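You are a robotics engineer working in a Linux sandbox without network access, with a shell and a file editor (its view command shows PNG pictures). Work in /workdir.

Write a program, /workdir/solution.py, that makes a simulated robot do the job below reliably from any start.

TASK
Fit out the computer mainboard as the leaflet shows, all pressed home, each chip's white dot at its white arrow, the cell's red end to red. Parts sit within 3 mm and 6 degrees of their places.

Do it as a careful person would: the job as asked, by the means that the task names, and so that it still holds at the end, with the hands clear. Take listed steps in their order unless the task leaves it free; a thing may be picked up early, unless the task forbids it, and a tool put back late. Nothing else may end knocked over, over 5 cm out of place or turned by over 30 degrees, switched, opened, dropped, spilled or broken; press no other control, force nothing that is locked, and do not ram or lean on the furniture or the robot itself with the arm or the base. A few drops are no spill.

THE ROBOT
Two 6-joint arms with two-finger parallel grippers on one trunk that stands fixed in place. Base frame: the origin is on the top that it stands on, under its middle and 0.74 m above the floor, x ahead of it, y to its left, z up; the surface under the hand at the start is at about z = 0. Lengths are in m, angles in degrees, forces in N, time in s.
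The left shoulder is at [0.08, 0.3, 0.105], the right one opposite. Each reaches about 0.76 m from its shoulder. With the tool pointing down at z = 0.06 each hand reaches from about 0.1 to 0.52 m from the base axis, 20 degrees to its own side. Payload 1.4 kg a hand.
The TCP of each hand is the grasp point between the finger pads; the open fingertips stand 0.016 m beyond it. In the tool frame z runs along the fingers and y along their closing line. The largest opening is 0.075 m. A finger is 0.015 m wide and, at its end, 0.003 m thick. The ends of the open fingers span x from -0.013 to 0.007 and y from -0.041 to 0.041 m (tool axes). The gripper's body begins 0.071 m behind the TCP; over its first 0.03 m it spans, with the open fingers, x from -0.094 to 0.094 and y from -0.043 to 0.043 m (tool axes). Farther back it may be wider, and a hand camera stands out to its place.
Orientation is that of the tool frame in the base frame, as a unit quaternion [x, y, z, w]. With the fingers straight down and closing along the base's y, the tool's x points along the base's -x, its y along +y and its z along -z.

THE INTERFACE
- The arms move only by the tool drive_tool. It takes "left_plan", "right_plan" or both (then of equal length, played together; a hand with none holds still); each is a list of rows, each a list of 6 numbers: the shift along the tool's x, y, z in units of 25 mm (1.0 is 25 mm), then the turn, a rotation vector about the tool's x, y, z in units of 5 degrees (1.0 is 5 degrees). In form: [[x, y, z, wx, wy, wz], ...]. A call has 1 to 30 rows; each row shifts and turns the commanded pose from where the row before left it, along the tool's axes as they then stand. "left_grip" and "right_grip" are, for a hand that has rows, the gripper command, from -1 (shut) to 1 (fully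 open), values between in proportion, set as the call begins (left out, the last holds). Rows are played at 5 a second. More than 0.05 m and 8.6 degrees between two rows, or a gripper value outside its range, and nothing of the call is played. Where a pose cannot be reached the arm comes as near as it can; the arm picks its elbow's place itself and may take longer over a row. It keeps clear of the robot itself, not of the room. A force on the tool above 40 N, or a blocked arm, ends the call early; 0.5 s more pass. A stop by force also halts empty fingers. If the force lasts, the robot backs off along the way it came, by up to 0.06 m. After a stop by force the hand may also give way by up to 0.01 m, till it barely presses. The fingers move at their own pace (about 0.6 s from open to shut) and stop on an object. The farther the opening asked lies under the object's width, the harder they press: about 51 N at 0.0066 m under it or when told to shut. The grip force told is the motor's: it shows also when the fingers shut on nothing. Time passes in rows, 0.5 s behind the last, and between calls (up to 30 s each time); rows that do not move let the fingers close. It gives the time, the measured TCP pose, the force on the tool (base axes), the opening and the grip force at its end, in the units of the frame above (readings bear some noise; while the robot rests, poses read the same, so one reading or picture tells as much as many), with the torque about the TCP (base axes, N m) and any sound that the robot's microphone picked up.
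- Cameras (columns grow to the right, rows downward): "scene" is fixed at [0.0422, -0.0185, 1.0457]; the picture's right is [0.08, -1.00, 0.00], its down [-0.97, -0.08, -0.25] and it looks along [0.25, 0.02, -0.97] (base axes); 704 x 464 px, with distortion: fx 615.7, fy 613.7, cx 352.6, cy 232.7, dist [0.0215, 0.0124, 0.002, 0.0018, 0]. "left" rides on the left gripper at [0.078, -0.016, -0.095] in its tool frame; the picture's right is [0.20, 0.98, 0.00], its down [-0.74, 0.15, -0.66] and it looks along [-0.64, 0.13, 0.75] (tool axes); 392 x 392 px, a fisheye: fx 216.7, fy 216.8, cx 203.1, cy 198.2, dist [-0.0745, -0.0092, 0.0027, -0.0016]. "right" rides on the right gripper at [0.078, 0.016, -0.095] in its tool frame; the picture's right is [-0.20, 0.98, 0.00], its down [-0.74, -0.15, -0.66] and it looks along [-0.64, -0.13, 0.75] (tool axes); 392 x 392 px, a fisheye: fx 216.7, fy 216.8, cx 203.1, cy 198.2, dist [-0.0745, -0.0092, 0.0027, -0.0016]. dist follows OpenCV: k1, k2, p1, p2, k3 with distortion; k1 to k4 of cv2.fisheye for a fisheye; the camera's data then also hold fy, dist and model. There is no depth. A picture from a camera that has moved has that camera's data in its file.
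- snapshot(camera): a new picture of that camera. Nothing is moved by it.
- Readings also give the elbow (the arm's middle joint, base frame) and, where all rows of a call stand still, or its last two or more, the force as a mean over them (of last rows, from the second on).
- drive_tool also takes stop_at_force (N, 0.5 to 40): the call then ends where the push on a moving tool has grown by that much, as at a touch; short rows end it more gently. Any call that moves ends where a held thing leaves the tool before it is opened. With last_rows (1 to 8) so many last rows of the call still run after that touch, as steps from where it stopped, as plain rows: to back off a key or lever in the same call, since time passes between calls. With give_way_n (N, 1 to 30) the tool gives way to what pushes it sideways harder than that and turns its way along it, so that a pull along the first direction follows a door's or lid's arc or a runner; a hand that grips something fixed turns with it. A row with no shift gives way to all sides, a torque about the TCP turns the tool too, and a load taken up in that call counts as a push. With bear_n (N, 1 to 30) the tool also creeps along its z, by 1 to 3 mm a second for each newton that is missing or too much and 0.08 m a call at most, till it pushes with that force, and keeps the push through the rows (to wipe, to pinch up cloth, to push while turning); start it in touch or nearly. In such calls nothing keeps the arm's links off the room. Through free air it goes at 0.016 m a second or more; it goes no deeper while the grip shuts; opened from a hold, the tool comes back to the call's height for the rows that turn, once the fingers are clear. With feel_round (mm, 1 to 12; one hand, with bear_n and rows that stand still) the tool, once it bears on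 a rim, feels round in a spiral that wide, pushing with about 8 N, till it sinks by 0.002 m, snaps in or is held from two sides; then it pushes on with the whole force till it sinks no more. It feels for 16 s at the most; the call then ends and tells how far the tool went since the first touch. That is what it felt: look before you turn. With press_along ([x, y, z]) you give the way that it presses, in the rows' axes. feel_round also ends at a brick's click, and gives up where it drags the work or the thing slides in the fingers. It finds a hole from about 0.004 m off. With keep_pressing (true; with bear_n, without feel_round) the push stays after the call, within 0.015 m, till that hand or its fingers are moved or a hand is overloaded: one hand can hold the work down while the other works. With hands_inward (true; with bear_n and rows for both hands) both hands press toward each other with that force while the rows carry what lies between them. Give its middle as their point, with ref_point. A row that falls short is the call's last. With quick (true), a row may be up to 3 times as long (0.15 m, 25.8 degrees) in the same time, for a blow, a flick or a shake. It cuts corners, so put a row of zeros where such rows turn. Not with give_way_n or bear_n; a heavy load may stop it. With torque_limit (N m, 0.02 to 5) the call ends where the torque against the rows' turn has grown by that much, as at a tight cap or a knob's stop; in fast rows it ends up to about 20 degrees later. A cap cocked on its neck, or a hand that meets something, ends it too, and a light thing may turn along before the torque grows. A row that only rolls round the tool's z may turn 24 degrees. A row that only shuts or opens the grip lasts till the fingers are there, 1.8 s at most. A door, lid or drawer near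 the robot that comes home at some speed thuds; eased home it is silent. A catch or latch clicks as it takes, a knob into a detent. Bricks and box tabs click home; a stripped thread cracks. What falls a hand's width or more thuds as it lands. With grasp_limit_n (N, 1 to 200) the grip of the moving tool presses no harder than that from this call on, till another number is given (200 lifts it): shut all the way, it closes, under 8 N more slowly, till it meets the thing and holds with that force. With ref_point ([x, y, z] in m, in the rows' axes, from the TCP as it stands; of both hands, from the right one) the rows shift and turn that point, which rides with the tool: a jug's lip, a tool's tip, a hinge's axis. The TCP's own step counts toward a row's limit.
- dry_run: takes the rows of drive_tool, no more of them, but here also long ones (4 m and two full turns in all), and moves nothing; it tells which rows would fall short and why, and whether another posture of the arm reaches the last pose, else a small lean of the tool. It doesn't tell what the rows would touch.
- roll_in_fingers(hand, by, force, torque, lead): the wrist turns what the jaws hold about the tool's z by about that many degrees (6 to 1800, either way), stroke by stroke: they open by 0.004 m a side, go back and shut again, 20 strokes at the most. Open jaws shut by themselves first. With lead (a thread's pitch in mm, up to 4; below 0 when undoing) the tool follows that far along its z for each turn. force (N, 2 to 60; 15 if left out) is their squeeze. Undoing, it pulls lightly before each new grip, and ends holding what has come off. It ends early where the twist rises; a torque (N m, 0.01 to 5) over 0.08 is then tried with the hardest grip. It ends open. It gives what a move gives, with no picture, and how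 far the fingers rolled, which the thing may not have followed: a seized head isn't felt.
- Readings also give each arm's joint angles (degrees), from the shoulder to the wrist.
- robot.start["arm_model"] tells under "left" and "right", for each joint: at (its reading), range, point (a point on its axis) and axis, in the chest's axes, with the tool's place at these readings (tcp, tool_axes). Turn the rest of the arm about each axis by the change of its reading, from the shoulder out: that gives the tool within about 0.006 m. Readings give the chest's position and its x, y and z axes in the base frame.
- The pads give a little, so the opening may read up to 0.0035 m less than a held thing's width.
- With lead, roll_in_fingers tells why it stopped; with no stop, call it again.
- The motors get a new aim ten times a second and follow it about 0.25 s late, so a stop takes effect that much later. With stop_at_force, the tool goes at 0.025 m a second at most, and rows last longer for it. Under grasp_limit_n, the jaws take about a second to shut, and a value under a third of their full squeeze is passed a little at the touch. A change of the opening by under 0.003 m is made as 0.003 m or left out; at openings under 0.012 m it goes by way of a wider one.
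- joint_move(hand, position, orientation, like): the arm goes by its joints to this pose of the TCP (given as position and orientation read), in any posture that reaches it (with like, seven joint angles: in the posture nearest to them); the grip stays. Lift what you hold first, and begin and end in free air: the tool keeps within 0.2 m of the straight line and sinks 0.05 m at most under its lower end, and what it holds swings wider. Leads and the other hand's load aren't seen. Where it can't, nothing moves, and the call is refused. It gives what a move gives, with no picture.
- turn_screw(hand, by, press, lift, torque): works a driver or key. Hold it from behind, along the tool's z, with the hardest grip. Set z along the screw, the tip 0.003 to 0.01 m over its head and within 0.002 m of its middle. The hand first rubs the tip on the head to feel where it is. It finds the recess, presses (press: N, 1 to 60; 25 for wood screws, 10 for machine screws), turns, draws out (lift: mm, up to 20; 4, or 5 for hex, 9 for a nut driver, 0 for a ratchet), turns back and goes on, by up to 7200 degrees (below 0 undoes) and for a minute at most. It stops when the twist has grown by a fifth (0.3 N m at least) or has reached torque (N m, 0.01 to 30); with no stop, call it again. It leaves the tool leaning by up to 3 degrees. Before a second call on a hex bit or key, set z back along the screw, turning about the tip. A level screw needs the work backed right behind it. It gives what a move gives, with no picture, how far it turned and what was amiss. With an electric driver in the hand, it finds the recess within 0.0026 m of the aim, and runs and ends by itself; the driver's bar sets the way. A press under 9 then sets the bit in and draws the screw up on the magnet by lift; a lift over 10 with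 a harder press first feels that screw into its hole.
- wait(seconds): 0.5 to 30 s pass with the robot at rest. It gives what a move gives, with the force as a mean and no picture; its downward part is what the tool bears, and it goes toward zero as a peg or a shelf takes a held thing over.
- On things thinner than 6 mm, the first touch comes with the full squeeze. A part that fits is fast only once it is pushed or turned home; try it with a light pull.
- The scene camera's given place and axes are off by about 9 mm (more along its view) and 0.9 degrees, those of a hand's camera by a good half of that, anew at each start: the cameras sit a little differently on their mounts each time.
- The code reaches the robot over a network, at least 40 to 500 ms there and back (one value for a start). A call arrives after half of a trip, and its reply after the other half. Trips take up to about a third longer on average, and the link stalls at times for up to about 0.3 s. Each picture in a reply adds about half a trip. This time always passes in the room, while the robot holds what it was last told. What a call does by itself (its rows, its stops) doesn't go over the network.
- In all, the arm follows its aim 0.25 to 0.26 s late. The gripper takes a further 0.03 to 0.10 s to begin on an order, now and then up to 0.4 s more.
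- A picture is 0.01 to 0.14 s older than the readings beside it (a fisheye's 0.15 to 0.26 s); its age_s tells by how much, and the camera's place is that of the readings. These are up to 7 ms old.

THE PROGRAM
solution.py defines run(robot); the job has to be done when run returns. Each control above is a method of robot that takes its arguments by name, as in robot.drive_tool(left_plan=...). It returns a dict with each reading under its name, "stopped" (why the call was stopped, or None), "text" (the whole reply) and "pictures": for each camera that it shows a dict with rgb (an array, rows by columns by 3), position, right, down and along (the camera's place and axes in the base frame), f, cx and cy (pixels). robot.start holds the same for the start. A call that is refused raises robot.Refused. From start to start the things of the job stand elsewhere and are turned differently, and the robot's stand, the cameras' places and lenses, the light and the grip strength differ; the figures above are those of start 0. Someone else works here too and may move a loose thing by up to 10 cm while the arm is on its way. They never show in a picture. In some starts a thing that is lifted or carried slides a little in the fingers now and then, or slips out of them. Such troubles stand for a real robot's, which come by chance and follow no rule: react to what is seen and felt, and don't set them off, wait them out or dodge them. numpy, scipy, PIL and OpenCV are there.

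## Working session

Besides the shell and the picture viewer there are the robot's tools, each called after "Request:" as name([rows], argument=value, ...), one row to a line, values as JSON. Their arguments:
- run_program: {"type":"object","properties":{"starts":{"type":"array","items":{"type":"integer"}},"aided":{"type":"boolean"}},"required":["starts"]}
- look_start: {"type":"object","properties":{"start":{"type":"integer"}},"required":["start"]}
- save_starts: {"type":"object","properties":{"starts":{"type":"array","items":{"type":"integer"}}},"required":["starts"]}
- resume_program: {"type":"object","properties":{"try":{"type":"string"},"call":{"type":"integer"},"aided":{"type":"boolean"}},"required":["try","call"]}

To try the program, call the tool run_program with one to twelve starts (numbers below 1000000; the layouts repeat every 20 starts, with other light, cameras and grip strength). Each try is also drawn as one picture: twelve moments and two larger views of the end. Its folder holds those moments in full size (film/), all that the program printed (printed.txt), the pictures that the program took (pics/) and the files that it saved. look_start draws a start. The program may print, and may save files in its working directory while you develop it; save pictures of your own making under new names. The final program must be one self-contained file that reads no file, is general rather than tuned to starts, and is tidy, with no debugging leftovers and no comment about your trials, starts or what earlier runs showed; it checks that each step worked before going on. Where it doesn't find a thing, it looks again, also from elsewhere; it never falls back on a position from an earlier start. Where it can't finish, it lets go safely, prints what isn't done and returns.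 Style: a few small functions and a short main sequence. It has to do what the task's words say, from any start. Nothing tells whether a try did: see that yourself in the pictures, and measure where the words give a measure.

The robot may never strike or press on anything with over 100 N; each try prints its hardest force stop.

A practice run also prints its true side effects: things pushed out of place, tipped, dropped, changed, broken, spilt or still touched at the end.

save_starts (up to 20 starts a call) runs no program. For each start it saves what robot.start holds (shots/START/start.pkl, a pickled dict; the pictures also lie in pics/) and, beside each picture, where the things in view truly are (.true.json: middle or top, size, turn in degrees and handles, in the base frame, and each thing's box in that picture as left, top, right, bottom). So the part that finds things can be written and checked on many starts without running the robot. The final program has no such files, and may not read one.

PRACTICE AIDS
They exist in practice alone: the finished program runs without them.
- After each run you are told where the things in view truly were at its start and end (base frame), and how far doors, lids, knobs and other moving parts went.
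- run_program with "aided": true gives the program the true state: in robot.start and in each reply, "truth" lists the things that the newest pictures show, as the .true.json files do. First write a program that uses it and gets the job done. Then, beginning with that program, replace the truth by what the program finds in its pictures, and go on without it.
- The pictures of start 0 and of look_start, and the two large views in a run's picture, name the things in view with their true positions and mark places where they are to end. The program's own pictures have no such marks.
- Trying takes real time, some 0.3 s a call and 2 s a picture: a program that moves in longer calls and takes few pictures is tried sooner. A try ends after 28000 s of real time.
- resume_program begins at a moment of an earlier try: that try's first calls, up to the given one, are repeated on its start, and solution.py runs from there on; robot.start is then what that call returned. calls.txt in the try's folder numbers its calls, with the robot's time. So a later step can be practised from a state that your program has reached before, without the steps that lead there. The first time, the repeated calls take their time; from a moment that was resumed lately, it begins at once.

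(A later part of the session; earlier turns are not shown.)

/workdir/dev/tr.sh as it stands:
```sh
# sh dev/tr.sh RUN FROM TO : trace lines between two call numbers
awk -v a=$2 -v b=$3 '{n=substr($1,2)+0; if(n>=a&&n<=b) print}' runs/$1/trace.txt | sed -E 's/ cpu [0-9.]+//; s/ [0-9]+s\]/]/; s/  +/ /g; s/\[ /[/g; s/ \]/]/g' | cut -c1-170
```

```bash
cd /workdir && ls runs | tail -15 && sh dev/tr.sh 018_start85 500 600 | cut -c1-220 | head -130
```

```text
017_start96
017_start97
017_start98
018_start102
018_start110
018_start113
018_start83
018_start85
018_start87
018_start88
018_start89
018_start91
018_start92
018_start95
018_start99
[500] TROUBLE top press
[502] look 85 r [52. -69. 75.] corr [0.1 0.2 -0.2 -0.1 -0.1 0.1] fit 0.70 
[503] settle n=1 [0.1 -0.59 0.46 0.01 -0.15 0.08]
[504] set_on True n=2 [-0.37 -0.41 1.55 0.01 0.2 0.09]
[505] TEXT heard: snap
[505] press [0.7 -0.69 -1.62 -0.22 0.31 -0.02] F [-0.7 -0.2 8.9] o 0.0
[506] press [0.22 -1.12 -0.45 0. 0.2 -0.14] F [0.9 1.4 2.] o 0.0
[508] look 86 r [52. -69. 83.] corr [0.1 0.7 -0.1 0. -0.1 -0.] fit 0.69 
[508] quality cell [0.43]
[508] ===== modulator
[510] look 87 r [-6. -379. 91.] corr [-0.5 -0.2 -0. 0. 0.1 0.1] fit 0.75 
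[512] look 88 r [3. -373. 90.] corr [-0. 0.1 0.1 0.1 -0.1 -0.1] fit 0.68 
[514] look 89 r [2. -360. 88.] corr [-0.3 -0.1 -0.3 -0.2 0. 0.1] fit 0.50 
[514] lying modulator (-7.2 -366.1 25.0 yaw -152 tilt 5) q 0.52
[514] measured q 0.50 0.80/816 (-5.5 -364.8 23.7 yaw -152 tilt 13)
[514] measured q 0.50 0.78/810 (-5.6 -364.9 23.7 yaw -152 tilt 12)
[514] measured q 0.50 0.79/815 (-5.7 -364.9 23.7 yaw -152 tilt 12)
[514] measured q -0.15 0.25/66 (-2.5 -361.9 30.8 yaw -149 tilt 90)
[514] measured q 0.09 0.29/127 (1.3 -362.2 26.9 yaw -155 tilt 178)
[514] measured q -0.12 0.19/83 (1.0 -368.6 31.3 yaw -148 tilt 78)
[514] measured q 0.50 0.80/814 (-5.5 -364.8 23.8 yaw -152 tilt 13)
[514] measured q 0.29 0.52/550 (-7.2 -361.8 23.9 yaw -152 tilt 13)
[514] measured q 0.50 0.80/818 (-5.5 -364.8 23.7 yaw -152 tilt 13)
[514] inspect True 0.80/818 (-5.5 -364.8 23.7 yaw -152 tilt 13)
[518] PLAN modulator right from (-4.4 -364.3 35.6 yaw -152 tilt 13) to (54.1 -119.2 51.8 yaw -0 tilt 0) w 43 slant 13/0 yaw -0 tip -12.5
[520] look 90 r [-1. -363. 73.] corr [0.1 0.3 -0. -0.1 -0. 0.1] fit 0.66 
[520] recheck [0.28 -0.01 0. -0. 0.01 0.01] ['0.70/213', '0.70/213'] q [0.37]
[522] look 91 r [-1. -364. 57.] corr [0.1 -0.1 0.1 0.1 0.1 0.] fit 0.67 
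[522] recheck [-0.1 -0.21 -0.01 -0. -0. 0.89] ['0.56/213', '0.63/240'] q [0.29]
[523] settle n=1 [-1.04 0.39 -0.35 0.32 0.3 -0.54]
[525] settle n=2 [0.2 -0.38 -0.43 0.15 0.24 -0.02]
[527] picked o 43.0
[530] look 92 r [49. -121. 69.] corr [0.4 -0.2 0.1 0.1 -0. -0.1] fit 0.73 
[530] in hand [0.29 -0.22 0.4 -0.09 -0.59 0.03] ['0.96/213', '0.94/211', '0.98/217'] o 43.0
[531] settle n=1 [0.49 -0.79 -0.12 0.03 -0.28 0.03]
[532] look 93 r [50. -120. 64.] corr [-0.2 0.1 -0.2 -0.1 0.1 0.1] fit 0.73 
[532] in hand [-0.16 0.01 0.21 -0.14 -0.36 0.16] ['0.97/220', '0.97/220', '1.00/221'] o 43.0
[533] settle n=1 [0.23 -0.34 0.05 -0.03 -0.22 -0.03]
[534] set_on True n=2 [-0.36 -0.45 1.45 -0.26 0.23 0.09]
[535] press [0.57 0.26 -0.08 -0.48 -0.12 0.21] F [-1.2 -0.9 8.9] o 43.0
[536] TEXT heard: snap
[536] press [0.96 -0.3 -2.16 -0.71 -0.01 0.04] F [0.2 0.1 18.3] o 43.0
[537] press [0.68 -0.29 0.12 -0.49 -0.12 0.07] F [5.1 2.5 4.2] o 43.0
[540] look 94 r [49. -121. 78.] corr [0.4 0.6 0. 0.1 -0. -0.1] fit 0.70 
[540] quality modulator [0.23]
[540] ===== heat sink
[543] look 95 r [-182. -349. 77.] corr [-0. 0.2 0.4 -0.1 -0.1 -0.1] fit 0.71 
[546] look 96 r [-172. -347. 77.] corr [-0.4 -0.4 0. -0.1 0. 0.1] fit 0.76 
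[549] look 97 r [-168. -333. 77.] corr [-0.2 0.5 -0.1 0.1 0. 0.] fit 0.73 
[549] lying heat sink (-164.3 -330.4 33.0 yaw -135 tilt 54) q 0.00
[549] measured q -0.87 0.04/10 (-179.3 -336.6 9.7 yaw 14 tilt 89)
[549] measured q 0.00 0.10/1 (-164.3 -330.4 33.0 yaw -135 tilt 54)
[549] measured q -0.97 0.05/29 (-134.7 -323.7 38.6 yaw -135 tilt 35)
[549] measured q -0.81 0.01/4 (-156.5 -333.8 38.0 yaw -134 tilt 90)
[549] measured q -0.74 0.02/7 (-159.2 -334.3 36.3 yaw -124 tilt 145)
[549] measured q -0.75 0.02/3 (-163.6 -334.4 36.7 yaw -136 tilt 90)
[549] measured q 0.00 0.10/1 (-164.3 -330.4 33.0 yaw -135 tilt 54)
[549] measured q 0.00 0.00/0 (-166.9 -327.9 35.6 yaw -135 tilt 54)
[549] measured q 0.00 0.00/0 (-161.7 -333.0 30.4 yaw -135 tilt 54)
[549] inspect False 0.00/0 
[551] look 98 r [-162. -342. 118.] corr [-0.5 -0.2 -0.1 -0. 0.1 -0.] fit 0.65 
[551] lying heat sink (-195.5 -417.6 11.2 yaw -168 tilt 93) q 0.74
[553] TEXT the right forearm leant on something, up to 10 N | stopped in row 22 (right hand): the arm was blocked; the commanded pose is now the measured one
[553] TROUBLE the right arm was stopped (stopped in row 22 (right hand): the arm was blocked; the commanded pose is now the measured one)
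[553] ===== heat sink
[554] TEXT the right forearm leant on something, up to 15 N | stopped in row 5 (right hand): the arm was blocked; the commanded pose is now the measured one
[554] TROUBLE the right arm was stopped (stopped in row 5 (right hand): the arm was blocked; the commanded pose is now the measured one)
[554] ===== heat sink
[555] TEXT the right forearm leant on something, up to 12 N | stopped in row 5 (right hand): the arm was blocked; the commanded pose is now the measured one
[555] TROUBLE the right arm was stopped (stopped in row 5 (right hand): the arm was blocked; the commanded pose is now the measured one)
[555] ===== heat sink
[556] TEXT the right forearm leant on something, up to 6 N
[557] look 99 r [-207. -421. 81.] corr [0.1 0.2 0.1 0.1 -0.1 -0.1] fit 0.50 
[559] look 100 r [-186. -420. 80.] corr [0.2 0.2 -0. 0.1 -0.1 0.1] fit 0.72 
[561] look 101 r [-184. -421. 80.] corr [-0. -0.1 -0.1 -0. 0. -0.1] fit 0.54 
[561] lying heat sink (-197.1 -419.5 9.8 yaw -171 tilt 87) q 0.80
[561] measured q 0.79 0.82/246 (-195.4 -420.3 8.6 yaw -167 tilt 90)
[561] measured q 0.79 0.80/234 (-195.6 -420.2 8.4 yaw -167 tilt 88)
[561] measured q -0.65 0.21/297 (-208.1 -420.6 8.9 yaw -166 tilt 1)
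[561] measured q 0.79 0.79/235 (-195.5 -420.2 8.4 yaw -166 tilt 89)
[561] measured q 0.27 0.73/163 (-197.4 -420.6 6.6 yaw -167 tilt 180)
[561] measured q 0.57 0.55/141 (-198.8 -421.7 8.4 yaw -166 tilt 90)
[561] measured q 0.79 0.79/232 (-195.5 -420.2 8.4 yaw -166 tilt 89)
[561] measured q 0.80 0.79/234 (-195.5 -420.1 8.4 yaw -166 tilt 89)
[561] measured q 0.79 0.83/246 (-195.4 -420.4 8.4 yaw -167 tilt 89)
[561] inspect True 0.83/246 (-195.4 -420.4 8.4 yaw -167 tilt 89)
[567] PLAN heat sink right from (-204.2 -422.5 8.6 yaw -167 tilt 89) to (-121.4 -82.0 32.9 yaw 5 tilt 12) w 57 slant 37/40 yaw -175 tip -14.6
[568] TEXT the right forearm leant on something, up to 35 N | stopped in row 14 (right hand): the arm was blocked; the commanded pose is now the measured one
[568] picked o 67.0
[569] TEXT the right forearm leant on something, up to 7 N
[569] TROUBLE the right arm was stopped (stopped in row 14 (right hand): the arm was blocked; the commanded pose is now the measured one)
[569] ===== heat sink
[572] PLAN heat sink right from (-204.2 -422.5 8.6 yaw -167 tilt 89) to (-89.8 -330.4 32.9 yaw -80 tilt 12) w 57 slant 37/40 yaw 100 tip -14.6
[573] TEXT the right forearm leant on something, up to 35 N | stopped in row 8 (right hand): the arm was blocked; the commanded pose is now the measured one
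[573] picked o 67.0
[574] TROUBLE the right arm was stopped (stopped in row 8 (right hand): the arm was blocked; the commanded pose is now the measured one)
[574] ===== heat sink
[579] PLAN heat sink right from (-204.2 -422.5 8.6 yaw -167 tilt 89) to (-81.7 -316.2 32.9 yaw -93 tilt 12) w 57 slant 41/36 yaw 87 tip -14.1
[580] TEXT the right forearm leant on something, up to 45 N | stopped in row 7 (right hand): the arm was blocked (forearm on something outside); the commanded pose is now
[580] picked o 67.0
[581] TEXT the right forearm leant on something, up to 4 N
[581] TROUBLE the right arm was stopped (stopped in row 7 (right hand): the arm was blocked (forearm on something outside); the commanded pose is now the measured one)
[581] ===== heat sink
[584] PLAN heat sink right from (-204.2 -422.5 8.6 yaw -167 tilt 89) to (-66.9 -193.1 32.9 yaw 83 tilt 12) w 57 slant 41/36 yaw -97 tip -14.1
[585] TEXT the right forearm leant on something, up to 30 N | stopped in row 5 (right hand): the arm was blocked; the commanded pose is now the measured one
[585] picked o 67.0
[586] TROUBLE the right arm was stopped (stopped in row 5 (right hand): the arm was blocked; the commanded pose is now the measured one)
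[586] ===== heat sink
[591] PLAN heat sink right from (-204.2 -422.5 8.6 yaw -167 tilt 89) to (-83.8 -328.8 32.9 yaw -92 tilt 12) w 57 slant 41/36 yaw 88 tip -14.9
[592] TEXT the right forearm leant on something, up to 26 N | stopped in row 10 (right hand): the arm was blocked (forearm on something outside); the commanded pose is no
[592] picked o 67.0
[593] TROUBLE the right arm was stopped (stopped in row 10 (right hand): the arm was blocked (forearm on something outside); the commanded pose is now the measured one)
[593] ===== heat sink
[598] PLAN heat sink right from (-204.2 -422.5 8.6 yaw -167 tilt 89) to (-36.8 -183.7 32.9 yaw 79 tilt 12) w 52 slant 37/40 yaw -101 tip -6.3
[599] TEXT the right forearm leant on something, up to 26 N | stopped in row 7 (right hand): the arm was blocked; the commanded pose is now the measured one
[599] picked o 61.9
[600] TEXT the right forearm leant on something, up to 4 N
[600] TROUBLE the right arm was stopped (stopped in row 7 (right hand): the arm was blocked; the commanded pose is now the measured one)
[600] ===== heat sink
[600] PLAN heat sink right from (-204.2 -422.5 8.6 yaw -167 tilt 89) to (48.6 -234.4 32.9 yaw 92 tilt 12) w 57 slant 37/40 yaw -88 tip -14.6
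```

```bash
cd /workdir && cat src/d_arm.py
```

```text
# ---------------------------------------------------------------- arms

FINGER_POINTS = np.vstack([FINGERS[1].corners, Thing(FINGERS[1].solids[:1]).skin(300)[0], FINGERS[1].skin(120)[0],
                           FINGERS[1].samples[abs(FINGERS[1].samples[:, 2] - 16) < 0.1, :3]])
BODY = Thing([box(96, 55, (-135, -69), HAND, 16), disc(-44, 0, (-270, -135), 60, HAND, 25)])
BODY_POINTS = np.vstack([BODY.corners, BODY.samples[:, :3], BODY.skin(300)[0]])


def hand_room(Ts, opening, things, load=np.zeros((0, 3)), most=8.0):
    """For each tool pose, how far hand and load stay clear of the things, less a margin that grows up the hand."""
    points = np.vstack([(FINGER_POINTS + [0, opening / 2, 0]) * [1, side, 1] for side in (-1, 1)] + [BODY_POINTS, load])
    gaps = gap(carry(Ts, points).reshape(-1, 3), things, most).reshape(len(Ts), -1)
    return np.where(gaps < most, gaps - np.clip(0.06 * (TIP - points[:, 2]), 0, 5), most).min(1)


def upright(x, y, z, yaw, lean=0):
    """The tool pointing down, turned by yaw and leaning about its closing line."""
    return pose(x, y, z, rz=yaw) @ pose(ry=180 + lean)


def rows_through(path):
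    return [(step(A, B) / [25, 25, 25, 5, 5, 5]).round(6).tolist() for A, B in zip(path, path[1:])]


def pose_from(place, turn):
    T = np.eye(4)
    T[:3, :3], T[:3, 3] = turn.as_matrix(), np.multiply(place, 1000)
    return T


class Arm:
    """An arm whose joint offsets, wrist error, stand and base-joint play are learnt from each picture."""

    JITTER = spread_of(0.5, 0.5, 0.5, 0.2, 0.2, 0.2)
    STAND_DOUBT = spread_of(*[0] * 12, 10, 10, 2, 0.4, 0.4, 2, 0)
    STIFFNESS = np.array([1.4, 1.4, 1.4, 0.175, 0.175, 0.175])  # N m per degree
    STRETCHED, FOLDED = 47, 118  # bends of the elbow: below, the arm is too sluggish; above, the hand may meet its foot

    def __init__(self, robot, side, scene):
        self.robot, self.side, self.scene, self.sign = robot, side, scene, 1 if side == 'left' else -1
        model, chest = robot.start['arm_model'][side], robot.start['chest position']
        self.used = np.flatnonzero(np.any(model['axis'], axis=1))
        self.zero, self.limits, axes, points = (np.array(model[k], float)[self.used] for k in ('at', 'range', 'axis', 'point'))
        self.axes, self.points = axes / norm(axes, axis=1, keepdims=True), (points + chest) * 1000
        self.tool = pose_from(np.add(model['tcp'], chest), Rotation.from_matrix(np.transpose(model['tool_axes'])))
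        self.joints, self.play, self.tint, self.trunk = self.zero, 0, np.zeros(3), Thing(trunk_shape(-self.sign))
        self.part, self.held, self.width, self.snapped = None, None, 0, False
        self.note(robot.start)
        self.aim = self.parked = self.joints
        picture = robot.start['pictures'][side]
        turn = Rotation.from_matrix(np.transpose([picture[k] for k in ('right', 'down', 'along')]))
        self.told_mount = inv(self.chain(self.joints)[0]) @ pose_from(picture['position'], turn)
        self.forget()

    def forget(self):
        """Drop all that was learnt from pictures."""
        self.stand, self.errors, self.local, self.mount = pose(), np.r_[np.zeros(18), -0.12], pose(), self.told_mount
        self.doubt = spread_of(*[1.5] * 6, 2, 2, 2, 0.4, 0.4, 0.4, 0, 0, 2, 0, 0, 0, 0.04) + self.STAND_DOUBT

    def chain(self, joints):
        """The tool's pose as the motors tell it, and its Jacobian in the tool's axes."""
        links = poses(np.c_[np.zeros((6, 3)), self.axes * (joints - self.zero)[:, None]])
        links[:, :3, 3] = self.points - np.einsum('nij,nj->ni', links[:, :3, :3], self.points)
        for i in range(1, 6):
            links[i] = links[i - 1] @ links[i]
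        T = links[5] @ self.tool
        axes = np.einsum('nij,nj->ni', links[:, :3, :3], self.axes)
        levers = T[:3, 3] - np.einsum('nij,nj->ni', links[:, :3, :3], self.points) - links[:, :3, 3]
        return T, np.c_[np.radians(np.cross(axes, levers)) @ T[:3, :3], axes @ T[:3, :3]].T

    def solve(self, T, joints):
        """Joint angles for a pose as the motors tell it, or None."""
        for _ in range(16):
            reached, jacobian = self.chain(joints)
            miss = step(reached, T)
            if abs(miss).max() < 0.005:
                return np.r_[joints[:5], (joints[5] + 180) % 360 - 180]
            change = np.linalg.solve(jacobian.T @ jacobian + 1e-4 * np.eye(6), jacobian.T @ miss)
            joints = joints + change * min(1, 40 / abs(change).max())
        return None

    def slack(self, errors):
        return errors[:6] + np.r_[errors[18] * self.play, np.zeros(5)]

    def model(self, joints, errors):
        return poses(errors[12:18]) @ self.stand @ self.chain(joints + self.slack(errors))[0] @ poses(errors[6:12])

    @property
    def T(self):
        """Where the tool truly is."""
        return self.model(self.joints, self.errors) @ self.local

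    @property
    def foot(self):
        return carry(self.stand, self.points)[0, :2]

    @property
    def holds(self):
        return max(self.width - 4, 1) < self.opening < self.width + 6

    def allows(self, joints, margin=0.0):
        return joints is not None and (abs(joints - self.limits.mean(1)) < np.ptp(self.limits, axis=1) / 2 - margin).all()

    def joints_for(self, T, margin=0.5):
        """The readings at which the tool truly has the pose T, or None where that is out of reach."""
        told = inv(poses(self.errors[12:18]) @ self.stand) @ T @ inv(poses(self.errors[6:12]) @ self.local)
        swing = np.degrees(np.arctan2(*(told[1::-1, 3] - self.points[0, 1::-1])))
        roll = (swing - np.degrees(np.arctan2(-told[0, 1], told[1, 1])) + 180) % 360 - 180
        if abs(roll) > 150 or norm(told[:2, 3] - self.points[0, :2]) > 680:
            return None
        joints = self.solve(told, np.array([swing, 25, 78, 77, 90, roll]))
        if joints is not None:
            joints = joints - self.slack(self.errors)
        return joints if self.allows(joints, margin) else None

    def unfolded(self, joints):
        """A posture above the given one in which the hand is well clear of the arm's foot."""
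        joints = joints + max(joints[2] - self.FOLDED, 0) * np.array([0, 0, -1, 1, 0, 0])
        return np.clip(joints, *(self.limits + [0.5, -0.5]).T)

    def folds_clear(self, joints):
        """Whether the hand keeps clear of the robot's body at these joint angles, with a little to spare."""
        return joints[2] < self.FOLDED or self.dry_run(*(joints + [0, 0, 2, 0, 0, 0]).round())

    @lru_cache(None)
    def dry_run(self, *joints):
        stops = [self.aim, self.unfolded(self.aim), self.unfolded(np.array(joints)), joints]
        path = np.vstack([np.linspace(a, b, n) for a, b, n in zip(stops, stops[1:], (5, 16, 9))])
        return 'body' not in self.robot.dry_run(**{self.side + '_plan': rows_through([self.chain(a)[0] for a in path])})['text']

    def push(self, joints, point, force):
        """How far the command must lead the joints for a point of the tool to press straight down with the force."""
        T, jacobian = self.chain(joints + self.errors[:6])
        down = -force * T[2, :3]
        return (np.degrees(down) @ jacobian[:3] + np.cross(point, down) @ jacobian[3:]) / 1000 / self.STIFFNESS

    def surroundings(self, but=None):
        return self.scene.known(but) + [self.trunk.at(self.stand)]

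    def note(self, reply):
        """Take in a reply's readings."""
        read = pose_from(reply[self.side + '_position'], Rotation.from_quat(reply[self.side + '_orientation']))
        told = np.array(reply[self.side + '_joint angles'])[self.used]
        joints = self.solve(read, told)
        joints = told if joints is None else joints
        self.play, self.joints = np.clip(self.play + (joints[0] - self.joints[0]) / 0.15, -1, 1), joints
        self.opening, self.text = reply[self.side + '_opening'] * 1000, reply['text']
        self.snapped = (self.snapped or 'snap' in self.text) and 'pop' not in self.text

    def drive(self, *stops, opening=None, pace=35, rest=2):
        """Move the command through these joint angles and let it rest; a stop on the way is trouble."""
        stops = [self.aim] + [np.clip(joints, self.limits[:, 0] + 0.3, self.limits[:, 1] - 0.3) for joints in stops]
        angles = [self.aim]
        for first, last in zip(stops, stops[1:]):
            whole = step(self.chain(first)[0], self.chain(last)[0])
            n = np.ceil(max(norm(whole[:3]) / pace, norm(whole[3:]) / 7.8, abs(last - first).max() / 12))
            angles += list(np.linspace(first, last, int(n) + 1)[1:])
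        rows = rows_through([self.chain(joints)[0] for joints in angles]) + [[0] * 6] * rest
        grip = {} if opening is None else {self.side + '_grip': float(np.clip(opening / 37.5 - 1, -1, 1))}
        for i in range(0, len(rows), 30):
            try:
                reply = self.robot.drive_tool(**{self.side + '_plan': rows[i:i + 30]}, **grip)
            except self.robot.Refused as refusal:
                raise Trouble(f'a move was refused ({refusal})')
            self.note(reply)
            stopped = reply['stopped'] or 'out of reach' in self.text
            self.aim = angles[min(i + 30, len(angles) - 1)]
            if stopped or abs(self.aim - self.joints).max() > 6 + norm(reply[self.side + '_ft_force']) / 2:
                self.aim = self.joints
            if self.part and not self.holds:
                self.part.last, self.part = self.T @ self.held, None
                raise Trouble('it slipped out of the fingers')
            if stopped:
                raise Stopped(f'the {self.side} arm was stopped ({reply["stopped"] or "out of reach"})')

    def goal(self, T):
        joints = self.joints_for(T)
        if joints is None:
            raise Trouble(f'out of the {self.side} arm\'s reach')
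        return joints

    def go(self, T, **options):
        """A short move to the pose T."""
        self.drive(self.goal(T), **options)

    def rise(self, height, **options):
        """Go straight up, or where the arm can't do that, tip it back at the shoulder."""
        joints = self.joints_for(pose(z=height) @ self.T)
        self.drive(self.joints - [0, height / 6, 0, 0, 0, 0] if joints is None else joints, **options)

    def settle(self, T, within, tries):
        """Work the tool to the pose T against the joints' friction; `within` is given in the board's axes."""
        goal, lead = self.goal(T), self.aim - self.joints
        for _ in range(tries):
            miss = step(self.T, T).reshape(2, 3) @ self.T[:3, :3].T
            if (abs(miss.ravel()) < within).all():
                return
            lead = np.clip(lead, -1.5, 1.5)
            self.drive(goal + lead)
            lead += 0.7 * (goal - self.joints)

    def travel(self, goal, opening=None):
        """A long move to these joint angles, by the lowest way that keeps clear of everything."""
        start, end = self.unfolded(self.joints), self.unfolded(goal)
        (first, _), (last, _) = self.chain(start), self.chain(end)
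        whole = step(first, last)
        n = int(max(norm(whole[:3]) / 32, norm(whole[3:]) / 7, abs(end - start)[5] / 7)) + 2
        bent, straight = np.linspace(start, end, n), []
        for joints, place in zip(bent, np.linspace(first[:3, 3], last[:3, 3], n)):
            T = self.chain(joints)[0]
            T[:3, 3] = place
            straight.append(self.solve(T, joints))
        ways = [np.array(straight), bent] if all(self.allows(j) and j[2] < self.FOLDED + 1 for j in straight) else [bent]
        load = carry(self.held, self.part.corners) if self.part else np.zeros((0, 3))
        width = self.opening if opening is None else opening
        best, least = None, np.inf
        for lift, way in product((0, 4, 8, 13, 20), ways):
            if lift < least:
                way = way - [0, lift, 0, 0, 0, 0]
                Ts = np.array([self.model(joints, self.errors) for a, b in zip(way, way[1:])
                               for joints in np.linspace(a, b, 3, endpoint=False)])
                cost = lift + 2 * np.maximum(7 - hand_room(Ts, width, self.surroundings(), load, 12.0), 0).sum()
                best, least = (way, cost) if cost < least else (best, least)
        self.drive(*best, end, goal, opening=opening, pace=42)

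    def put(self, view):
        """Give a view the hand's present pose."""
        T = self.T
        view.T, view.tint = T @ self.mount, self.tint
        view.hand = hand_at(T, self.opening) + [self.trunk.at(self.stand)] + ([self.part.at(T @ self.held)] if self.part else [])
        return view

    def snap(self):
        return self.put(View(self.robot.snapshot(camera=self.side)['pictures'][self.side]))

    def learn(self, view):
        """Learn from the known things in a view where the hand truly is; tells the share and number of edges that fit."""
        self.local = pose()
        guess = self.T
        slopes = np.transpose([step(guess, self.model(self.joints, self.errors + 0.01 * e)) for e in np.eye(19)]) / 0.01
        spread = slopes @ self.doubt @ slopes.T + self.JITTER
        off, left, fit, count = align([self.put(view)], self.scene.landmarks(), self.scene.known(), guess, spread,
                                      np.trace(spread) > 6)
        if fit > 0.4:
            gain = self.doubt @ slopes.T @ inv(spread)
            self.errors = self.errors - gain @ off
            self.doubt = self.doubt - gain @ (spread - left) @ gain.T
            self.local = inv(self.T) @ guess @ inv(poses(off))
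        return fit, count

    def look(self, view=None):
        """Take a picture and learn from it. Where it fits badly, see whether the mat lies elsewhere."""
        view, before = view or self.snap(), dict(vars(self))
        view.fit, count = self.learn(view)
        if view.fit < 0.5:
            first = dict(vars(self))
            vars(self).update(before)
            shift, _ = find_kit([self.put(view)], (0, 0), 100)
            self.stand, self.doubt = inv(shift) @ self.stand, self.doubt + self.STAND_DOUBT
            fit, more = self.learn(view)
            if fit > 0.5 and more > 1.25 * count + 40:
                view.fit = fit
            else:
                vars(self).update(first)
        if view.fit > 0.4:
            self.tint = tint_of(self.put(view), self.scene.known())
        return self.put(view)

    def fit_fingers(self, views, needed):
        """Set the camera's place on the hand by where the open fingers show in the mean of the views, if they fit that well."""
        view, hand, pivot = copy(views[0]), hand_at(pose(), 75), pose(z=10)
        view.rgb, view.T, view.hand = np.mean([other.rgb ** 2.2 for other in views], 0) ** (1 / 2.2), self.mount, []
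        pivot[:3, :3], blur = self.mount[:3, :3], Thing([box(900, 900, (200, 209), (130, 150, 160), 0)], pose())
        off, _, fit, _ = align([view], hand[:2], [blur] + hand, pivot, spread_of(4, 4, 8, 0.1, 0.1, 0.1), True)
        if fit > needed:
            self.mount = inv(about(pivot, off)) @ self.mount
        return fit > needed
```

```bash
cd /workdir && cat src/b_model.py; cat src/e_plan.py
```

```text
# ---------------------------------------------------------------- what the things look like

GREEN, BLACK, WHITE, CREAM, RED = (42, 96, 63), (42, 44, 48), (206, 212, 219), (162, 163, 152), (165, 52, 49)
MAT, TABLE, WOOD, PINK, HAND = (120, 148, 175), (29, 102, 100), (155, 130, 95), (205, 141, 171), (55, 59, 62)
PURPLE, GREY, GOLD, BLUE, VAGUE = (98, 73, 128), (107, 110, 122), (165, 135, 55), (54, 90, 184), (np.nan,) * 3
YELLOW, GAPS, CAPS = (210, 183, 62), (84, 88, 92), (140, 143, 145)
MAT_TOP, BOARD_TOP = 14.0, 27.6

# name: socket's x and y, half length, half width, colour, mark in the middle
CHIPS = {'processor': (48, 108, 25.9, 6.8, PURPLE, GOLD), 'video chip': (48, 30, 25.9, 6.8, WHITE, GOLD),
         'clock crystal': (48, -30, 9.2, 5.1, METAL, None), 'system chip': (0, 116, 18.3, 6.8, GREY, RED),
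         'letters chip': (0, 56, 18.3, 6.8, GREY, BLUE), 'sound chip': (0, -4, 18.3, 6.8, BLACK, None),
         'right port chip': (-48, 30, 25.9, 6.8, BLACK, None), 'left port chip': (-48, 108, 25.9, 6.8, BLACK, None)}
MEMORY_SLOTS = (0, -22, -44, -66)


def around(middle, half):
    return middle - half, middle + half


def cradle(x, y, foot, inner, outer, half, floor, top, colour):
    """A U-shaped rest across y."""
    return [box(around(x, inner), around(y, half), (foot, floor), colour)] + [
        box((x + s * inner, x + s * outer), around(y, half), (foot, top), colour) for s in (-1, 1)]


def board_shape():
    z = BOARD_TOP
    solids = [box(85.5, 153.6, (15, z - 1.7), CREAM, 0), box(84.5, 153, (z - 1.6, z), GREEN, 0),
              box((40.9, 67.5), (-140.5, -98.1), (z, z + 5), BLACK)]
    for x, y, length, width, _, _ in CHIPS.values():
        solids.append(box(around(x, width + 3.7), around(y, length + 1.7), (z, z + 4.2), BLACK, 2.5))
        solids.append(Solid([(x + a, y + length + b, h) for a, b in ((0, 2.9), (5.6, 7.5), (-5.6, 7.5))
                             for h in (z, z + 0.02)], WHITE))
    solids += [box(around(x, 3.7), around(-95, 47.8), (z, z + 6), WHITE, 3) for x in MEMORY_SLOTS]
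    solids += [disc(73, y, (z, z + 12), 3.8, VAGUE, 0) for y in (142, -1, -41)]
    for s in (-1, 1):
        solids += [box((s * 85.5, s * 88.7), 156.9, (MAT_TOP, z + 6.3), CREAM, 4),
                   box(88.7, (s * 153.6, s * 156.9), (MAT_TOP, z + 6.3), CREAM, 4),
                   box(around(-50, 6), around(-23 + s * 12.5, 2.9), (z, z + 6.9), METAL),
                   box(around(52.1, 7.1), around(-68.1 + s * 14.5, 1.2), (z, z + 12.5), BLACK if s > 0 else RED)]
        solids += cradle(52.1, -68.1 + s * 8, z, 7.4, 10, 2.6, z + 3.3, z + 8.5, BLACK)
    return solids


def bench_shape():
    """The table and the mat with its fixed blocks, racks and rests."""
    z = MAT_TOP
    solids = [box(900, 900, (-9, 0), TABLE, 0), box(149.1, 369.6, (z - 0.05, z), MAT, 4),
              box(149.09, 369.59, (0, z - 0.05), WOOD, 4),
              box((53.2, 66.7), (-336.4, -305), (z, 21.1), PINK), box((45.2, 53.2), (-336.4, -329.2), (z, 21.1), PINK)]
    for s in (-1, 1):
        solids += [box((s * 89.5, s * 100.5), 17.9, (z, 25.3), WOOD, 3), box(17.9, (s * 157.5, s * 168.5), (z, 25.3), WOOD, 3)]
        solids += cradle(114.7, -235.5 + s * 9.3, z, 7.3, 9.5, 2, 19.7, 26.2, WOOD)
        solids += cradle(118.3, -320.9 + s * 12.6, z, 3.3, 6.2, 2.6, 23.8, 25.8, WOOD)
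        solids += [box((x + k, x + 5.2 * k), around(-255.7 + s * 28.4, 5.8), (z, 18.7), WOOD)
                   for x in (-1, -40.1, -79.2, -118.2) for k in (-1, 1)]
    for y, lengths in ((232.3, (21.6, 14, 21.6, 14)), (320.3, (4.8, 21.6, 14, 21.6))):
        solids += [box(around(x, 6.2 if length > 5 else 4.5), around(y, length), (z, 24.2), PINK)
                   for x, length in zip((-110, -40, 30, 100), lengths)]
    return solids


def room_shape():
    """The wall, and what lies beyond the table."""
    return [box(900, (-600, -521), (0, 900), VAGUE, 0), box((300, 900), 900, (0, 1), VAGUE, 0)]


def stand_shape(margin):
    """The leaflet on its stand, with a margin to both sides."""
    return [Solid([(x, s * (210 + margin), z) for x, z in ((158, 0), (336, 270), (345, 0)) for s in (-1, 1)], VAGUE, 0)]


def leaflet_shape():
    return [Solid([(x + 0.66 * z, y, z) for x, y, z in product((front, 160.5), (-half, half), zs)], colour, 4)
            for front, half, zs, colour in ((160, 210, (1, 200), WHITE), (159.9, 195, (27, 199), GREEN))]


def chip_shape(length, width, colour, mark):
    """Origin in the middle of the top, the dot toward +y."""
    solids = [box(width, length, (-4.5, 0), colour, 1.5), disc(0, length - 4.9, (0, 0.03), 1.7, WHITE, 1)]
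    solids += [box((s * (width - 0.3), s * (width + 1.1)), length - 0.8, (-8, -2), VAGUE, 0) for s in (-1, 1)]
    if mark:
        solids.append(box(5.5, 8.1, (0, 0.05), mark, 1) if mark == GOLD else disc(0, 0, (0, 0.05), 4.3, mark, 1))
    return solids


def memory_shape():
    """Origin in the middle of the top edge, the chips toward -x."""
    return [box(0.6, 44.7, (-21, 0), GREEN)] + [box((-3.1, -0.6), around(y, 9), (-12.3, -2.2), BLACK) for y in (-27, 0, 27)]


def cell_shape():
    return [rod((-5.6, 12), 7.3, BLUE), rod((-12, -5.6), 7.3, RED)]


def fuse_shape():
    return [rod((-10, 10), 2.7, WHITE)] + [rod((s * 10, s * 16), 3.1, CAPS) for s in (-1, 1)]


def modulator_shape():
    jack = Solid([(x, a - 10.4, b - 7.9) for a, b in ring(4.1, 12) for x in (13.85, 21.6)], GOLD, 1)
    return [box(13.84, 21.89, (-18.2, -0.05), METAL, 1.2), box(13.85, 21.9, (-0.05, 0), METAL, 1.2),
            box(8, (-6, 18), (0.85, 0.9), YELLOW, 1), box((-9.9, -8), (-4.3, 16), (-23.4, -18.2), GOLD, 1), jack]


def sink_shape():
    """The gaps between the fins count as dark stripes."""
    return ([box(9.6, 25.9, (-12.4, 0), METAL, 1.2), box(9.5, 28.5, (-14.2, -12.4), METAL, 1.2)]
            + [box(around(x, 1.4), 25.95, (-12, 0.05), GAPS, 1.2) for x in (-6.66, -2.22, 2.22, 6.66)]
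            + [box(6, (s * 26.4, s * 28.5), (-18, -14.2), METAL, 1) for s in (-1, 1)])


def finger_shape(side):
    """A finger in the tool's axes, with its pad at y = 0."""
    def section(z, back, front, thick):
        return [(x, side * y, z) for x in (back, front) for y in (0.2, 0.2 + thick)]
    tip, knee, root = section(16, -6, 6.7, 2.8), section(-14, -28.5, 8.4, 6.7), section(-45, -49, 9.2, 18.7)
    return [Solid(tip + knee, HAND, 1), Solid(knee + root, HAND, 0), Solid(root + section(-62, -90, 10, 28), HAND, 0)]


FINGERS = {side: Thing(finger_shape(side)) for side in (-1, 1)}
PALM = Thing([box((-94, 14), 52, (-100, -62), HAND, 0)])
TIP = 16.4


def hand_at(T, opening):
    return [FINGERS[side].at(T @ pose(y=side * opening / 2)) for side in (-1, 1)] + [PALM.at(T)]


def trunk_shape(other_side):
    """The camera's pole, the arms' feet and the other arm at rest, in the robot's base frame."""
    y = 300 * other_side
    return ([disc(0, 0, (0, 900), 55, VAGUE, 0), box((0, 510), around(y, 65), (170, 420), VAGUE, 0),
             box((290, 510), around(y, 65), (85, 170), VAGUE, 0)]
            + [disc(60, s * 300, (0, 145), 46, VAGUE, 0) for s in (-1, 1)]
            + [box((10, 110), (s * 160, s * 385), (0, 6), VAGUE, 0) for s in (-1, 1)])


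# ---------------------------------------------------------------- parts, and how to take hold of them

# A pair of faces to pinch: their middle, the tool's yaw (0: closing along y), the width, and how far beyond
# that middle the fingertips go at best and at least.
Faces = namedtuple('Faces', 'middle yaw width deepest shallowest')
Grip = namedtuple('Grip', 'T width cost')  # the tool's pose in the part's axes
HALF_TURN, HOVER, GAPE, DICE = pose(rz=180), 35, 10, np.random.default_rng(0)
ON_REST, LOOSE = spread_of(1.2, 1.2, 0.1, 0.1, 0.1, 1.2), spread_of(2, 2, 1.5, 2.5, 2.5, 2.5)
# how the mat's rests and racks hold a part of each kind
RESTS = {'chip': [pose(x, y, 28.8) for x, y in ((30, 232.3), (-40, 320.3), (-110, 320.3), (-40, 232.3),
                                                (30, 320.3), (100, 232.3), (100, 320.3), (-110, 232.3))],
         'memory': [pose(-0.4 - 39.08 * i, -255.7, 14, ry=-8) @ pose(z=21) for i in range(4)],
         'fuse': [pose(118.3, -320.9, 27.3)], 'cell': [pose(114.7, -235.5, 26.9)]}


class Part(Thing):
    """A thing to be fitted at one of its homes, from where it is clear of its socket `rise` mm higher up."""

    def __init__(self, name, kind, solids, homes, rise, faces, needs=None):
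        super().__init__(solids)
        self.name, self.kind, self.homes, self.rise, self.faces, self.needs = name, kind, homes, rise, faces, needs
        self.looks, self.last, self.spread, self.views, self.done, self.setbacks = Looks(self, 400), None, None, [], False, 0
        self.shiny = solids[0].mirror and kind != 'sink'

    def lay(self, T, spread=None):
        """Note where it lies; a spread says that this is measured well enough for gripping."""
        if self.kind in ('cell', 'fuse') and abs(T[2, 1]) < 0.8:
            T = T @ pose(ry=np.degrees(np.arctan2(T[2, 0], T[2, 2])))
        self.T, self.last, self.spread = T, T, spread

    @property
    def pivot(self):
        return pose(*carry(self.last, self.middle[None])[0])


class Scene:
    """All that is known to be on the table."""

    def __init__(self):
        self.fixed = [Thing(shape, pose()) for shape in (board_shape(), bench_shape(), room_shape(), stand_shape(55))]
        self.arms = []
        self.parts = [Part(name, 'chip', chip_shape(length, width, *paint), [pose(x, y, 37)], 4.2,
                           [Faces((0, 0, -2), 90, 2 * width + 2.2, 1.9, -0.5), Faces((0, 0, -2), 0, 2 * length, 1.9, -0.5)])
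                      for name, (x, y, length, width, *paint) in CHIPS.items()]
        self.parts += [Part(f'memory module {i + 1}', 'memory', memory_shape(), [pose(x, -95, 49)], 5.6,
                            [Faces((-1.25, 0, -7), 90, 3.8, 3, -1)]) for i, x in enumerate(MEMORY_SLOTS)]
        fuse, sink = pose(-50, -23, 37.8), pose(48, 30, 51)
        self.parts += [
            Part('fuse', 'fuse', fuse_shape(), [fuse, fuse @ HALF_TURN], 3.5, [Faces((0, 0, 0), 90, 5.4, 3, 1.2)]),
            Part('cell', 'cell', cell_shape(), [pose(52.1, -68.1, 38.2)], 9.2,
                 [Faces((0, 0, 0), 0, 24, -2.3, -4.5), Faces((0, 0, 0), 90, 14.6, 3, 1.4)]),
            Part('modulator', 'can', modulator_shape(), [pose(54.1, -119.25, 51.8)], 5,
                 [Faces((-5, 0, -9.5), 0, 43.4, 3, -3), Faces((0, 6, -9.5), 90, 27.5, 3, -3)]),
            Part('heat sink', 'sink', sink_shape(), [sink, sink @ HALF_TURN], 4.5,
                 [Faces((0, 0, -7), 90, 19.2, 3, -2), Faces((0, 0, -14), 0, 57, 3, 0), Faces((0, 0, -4.5), 0, 51.8, 3, -3)],
                 needs=self.parts[1])]

    def known(self, but=None):
        return self.fixed + [part for part in self.parts if part.T is not None and part is not but]

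    def landmarks(self):
        return self.fixed + [part for part in self.parts if part.T is not None and part.spread is not None and not part.shiny]


def slant(T):
    """How far a tool's pose is from pointing straight down."""
    return np.degrees(np.arccos(np.clip(-T[2, 2], -1, 1)))


def grips_on(part, T):
    """The grips from above on a part at the pose T, each as a row from deep to shallow; setbacks shuffle their costs."""
    for (rank, faces), flip, lean in product(enumerate(part.faces), (0, 180), range(-176, 184, 4)):
        G = pose(*faces.middle) @ upright(0, 0, 0, faces.yaw + flip, lean)
        if slant(T @ G) < 50:
            cost = 12 * rank + 0.5 * slant(T @ G) + DICE.normal() * 5 * max(part.setbacks - 1, 0)
            yield [Grip(G @ pose(z=depth - TIP), faces.width, cost + 3 * (faces.deepest - depth))
                   for depth in np.arange(faces.deepest, faces.shallowest - 0.1, -0.4)]


def reaches(arm, T, grip, pressing=False):
    """Whether the arm can hold a part at the pose T and above it, with some joint travel to spare."""
    joints = arm.joints_for(T @ grip.T, 3)
    if joints is None or joints[2] < arm.STRETCHED:
        return False
    if pressing and not arm.allows(joints + arm.push(joints, inv(grip.T)[:3, 3], 25), 0.5):
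        return False
    return arm.joints_for(pose(z=20) @ T @ grip.T, 1.5) is not None


def has_room(arm, part, T, grip):
    """Whether the hand can come down on a part at the pose T and shut without meeting anything else."""
    things, H = arm.surroundings(part), T @ grip.T
    way = np.array([approach(H, by) for by in (0, 10, 22)])
    return (hand_room(way[:1], grip.width, things, most=6.0)[0] > 0.8
            and hand_room(way[:1], grip.width + 4, [part.at(T)], most=6.0)[0] > 0
            and hand_room(way, grip.width + GAPE, things, most=6.0).min() > 0.8)


def folds_clear(arm, H):
    """Whether the arm keeps clear of the robot's body with the tool at the pose H and above it."""
    postures = (arm.joints_for(approach(H, by)) for by in (0, HOVER))
    return all(joints is None or arm.folds_clear(joints) for joints in postures)


def approach(H, by):
    """The tool's pose H drawn back upward, in the plane of the finger pads."""
    up = H[2, :3] * [1, 0, 1]
    return H @ pose(*by * up / norm(up))


def deepest_grip(arm, part, row, places):
    grip = next((grip for grip in row if all(has_room(arm, part, T, grip) for T in places)), None)
    return grip if grip and all(folds_clear(arm, T @ grip.T) for T in places) else None


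def direct_plans(arms, part, T):
    """The ways to take a part from the pose T straight home, as arm, grip and home; the better ones first."""
    options = [(row[0].cost + slant(home @ row[0].T), row, home) for row in grips_on(part, T) for home in part.homes
               if slant(home @ row[0].T) < 41]
    for (cost, row, home), arm in product(sorted(options, key=lambda option: option[0]), arms):
        if reaches(arm, home, row[0], True) and reaches(arm, T, row[0]):
            grip = deepest_grip(arm, part, row, (T, home))
            if grip:
                yield cost + grip.cost - row[0].cost, arm, grip, home


def topple(T):
    """0 for a part that is upright, 1 on its side, 2 upside down."""
    return int(T[2, 2] < 0.6) + int(T[2, 2] < -0.6)


def takings(arms, part, T):
    """The arms and rows of grips by which a part can be taken from the pose T."""
    for row, arm in product(sorted(grips_on(part, T), key=lambda row: row[0].cost), arms):
        if reaches(arm, T, row[0]) and has_room(arm, part, T, row[-1]):
            yield arm, row


def leads_on(arms, part, T):
    """Whether a part at the pose T can go straight home or, if it lies toppled, be turned up further."""
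    if topple(T):
        return any(slant(part.homes[0] @ row[0].T) < 90 * topple(T) - 28 for _, row in takings(arms, part, T))
    return any(direct_plans(arms, part, T))


def free_spots(arm, part, face):
    """Poses, on the given face and with any yaw, in which the part can lie on bare mat or table; near ones first."""
    lying_so, n = face @ pose(*-part.middle), 2000
    corners = carry(lying_so, part.corners)
    footprint = np.array(list(product(np.linspace(-1, 1, 9), np.linspace(-1, 1, 9), [0]))) * (abs(corners).max(0) + 11)
    spots = poses(np.c_[DICE.uniform((-215, -380), (125, 380), (n, 2)), np.zeros((n, 3)), DICE.uniform(-180, 180, n)])
    heights = skyline(arm.surroundings(part))(carry(spots, footprint))
    spots[:, 2, 3] = heights.max(1) - corners[:, 2].min()
    from_feet = np.min([norm(spots[:, :2, 3] - other.foot, axis=1) for other in arm.scene.arms], 0)
    spots = spots[(np.ptp(heights, axis=1) < 0.5) & (heights.max(1) < MAT_TOP + 1) & (from_feet > 225)]
    return spots[np.argsort(norm(spots[:, :2, 3] - part.last[:2, 3] / 2, axis=1) - 6 * spots[:, 2, 3])] @ lying_so


def tipped(part, spot, grip, by):
    """The part's pose over a spot, tipped about the closing line so that the tool leans less."""
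    axis = pose(*part.middle - grip.T[:3, 3]) @ grip.T
    T = min((spot @ about(axis, [0, 0, 0, 0, way * by, 0]) for way in (-1, 1)), key=lambda T: slant(T @ grip.T))
    return pose(z=carry(spot, part.corners)[:, 2].min() - carry(T, part.corners)[:, 2].min()) @ T


def staging_plans(arms, part):
    """Ways to set a part down so that the job can go on from there: arm, grip and pose."""
    rows, now = list(takings(arms, part, part.T)), topple(part.T)
    onward = [(face, by) for by in (0, 12, 24) for face in FACES if topple(face) < max(now, 1)]
    for (face, by), (arm, row) in product(onward + [(face, 0) for face in FACES if 0 < topple(face) == now], rows):
        if slant(tipped(part, face, row[0], by) @ row[0].T) < 42:
            spots = [(spot, tipped(part, spot, row[0], by)) for spot in free_spots(arm, part, face)[:80]]
            for spot, T in [(spot, T) for spot, T in spots if reaches(arm, T, row[0])][:12]:
                grip = deepest_grip(arm, part, row, (part.T, T))
                if grip and leads_on(arms, part, spot):
                    yield arm, grip, T


def plan(arms, part):
    """The arm, the grip, and the pose to bring the part to (its home, or else a spot on the way there), or None."""
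    direct = [way for _, way in zip(range(4), direct_plans(arms, part, part.T))]
    return min(direct, key=lambda way: way[0])[1:] if direct else next(staging_plans(arms, part), None)
```

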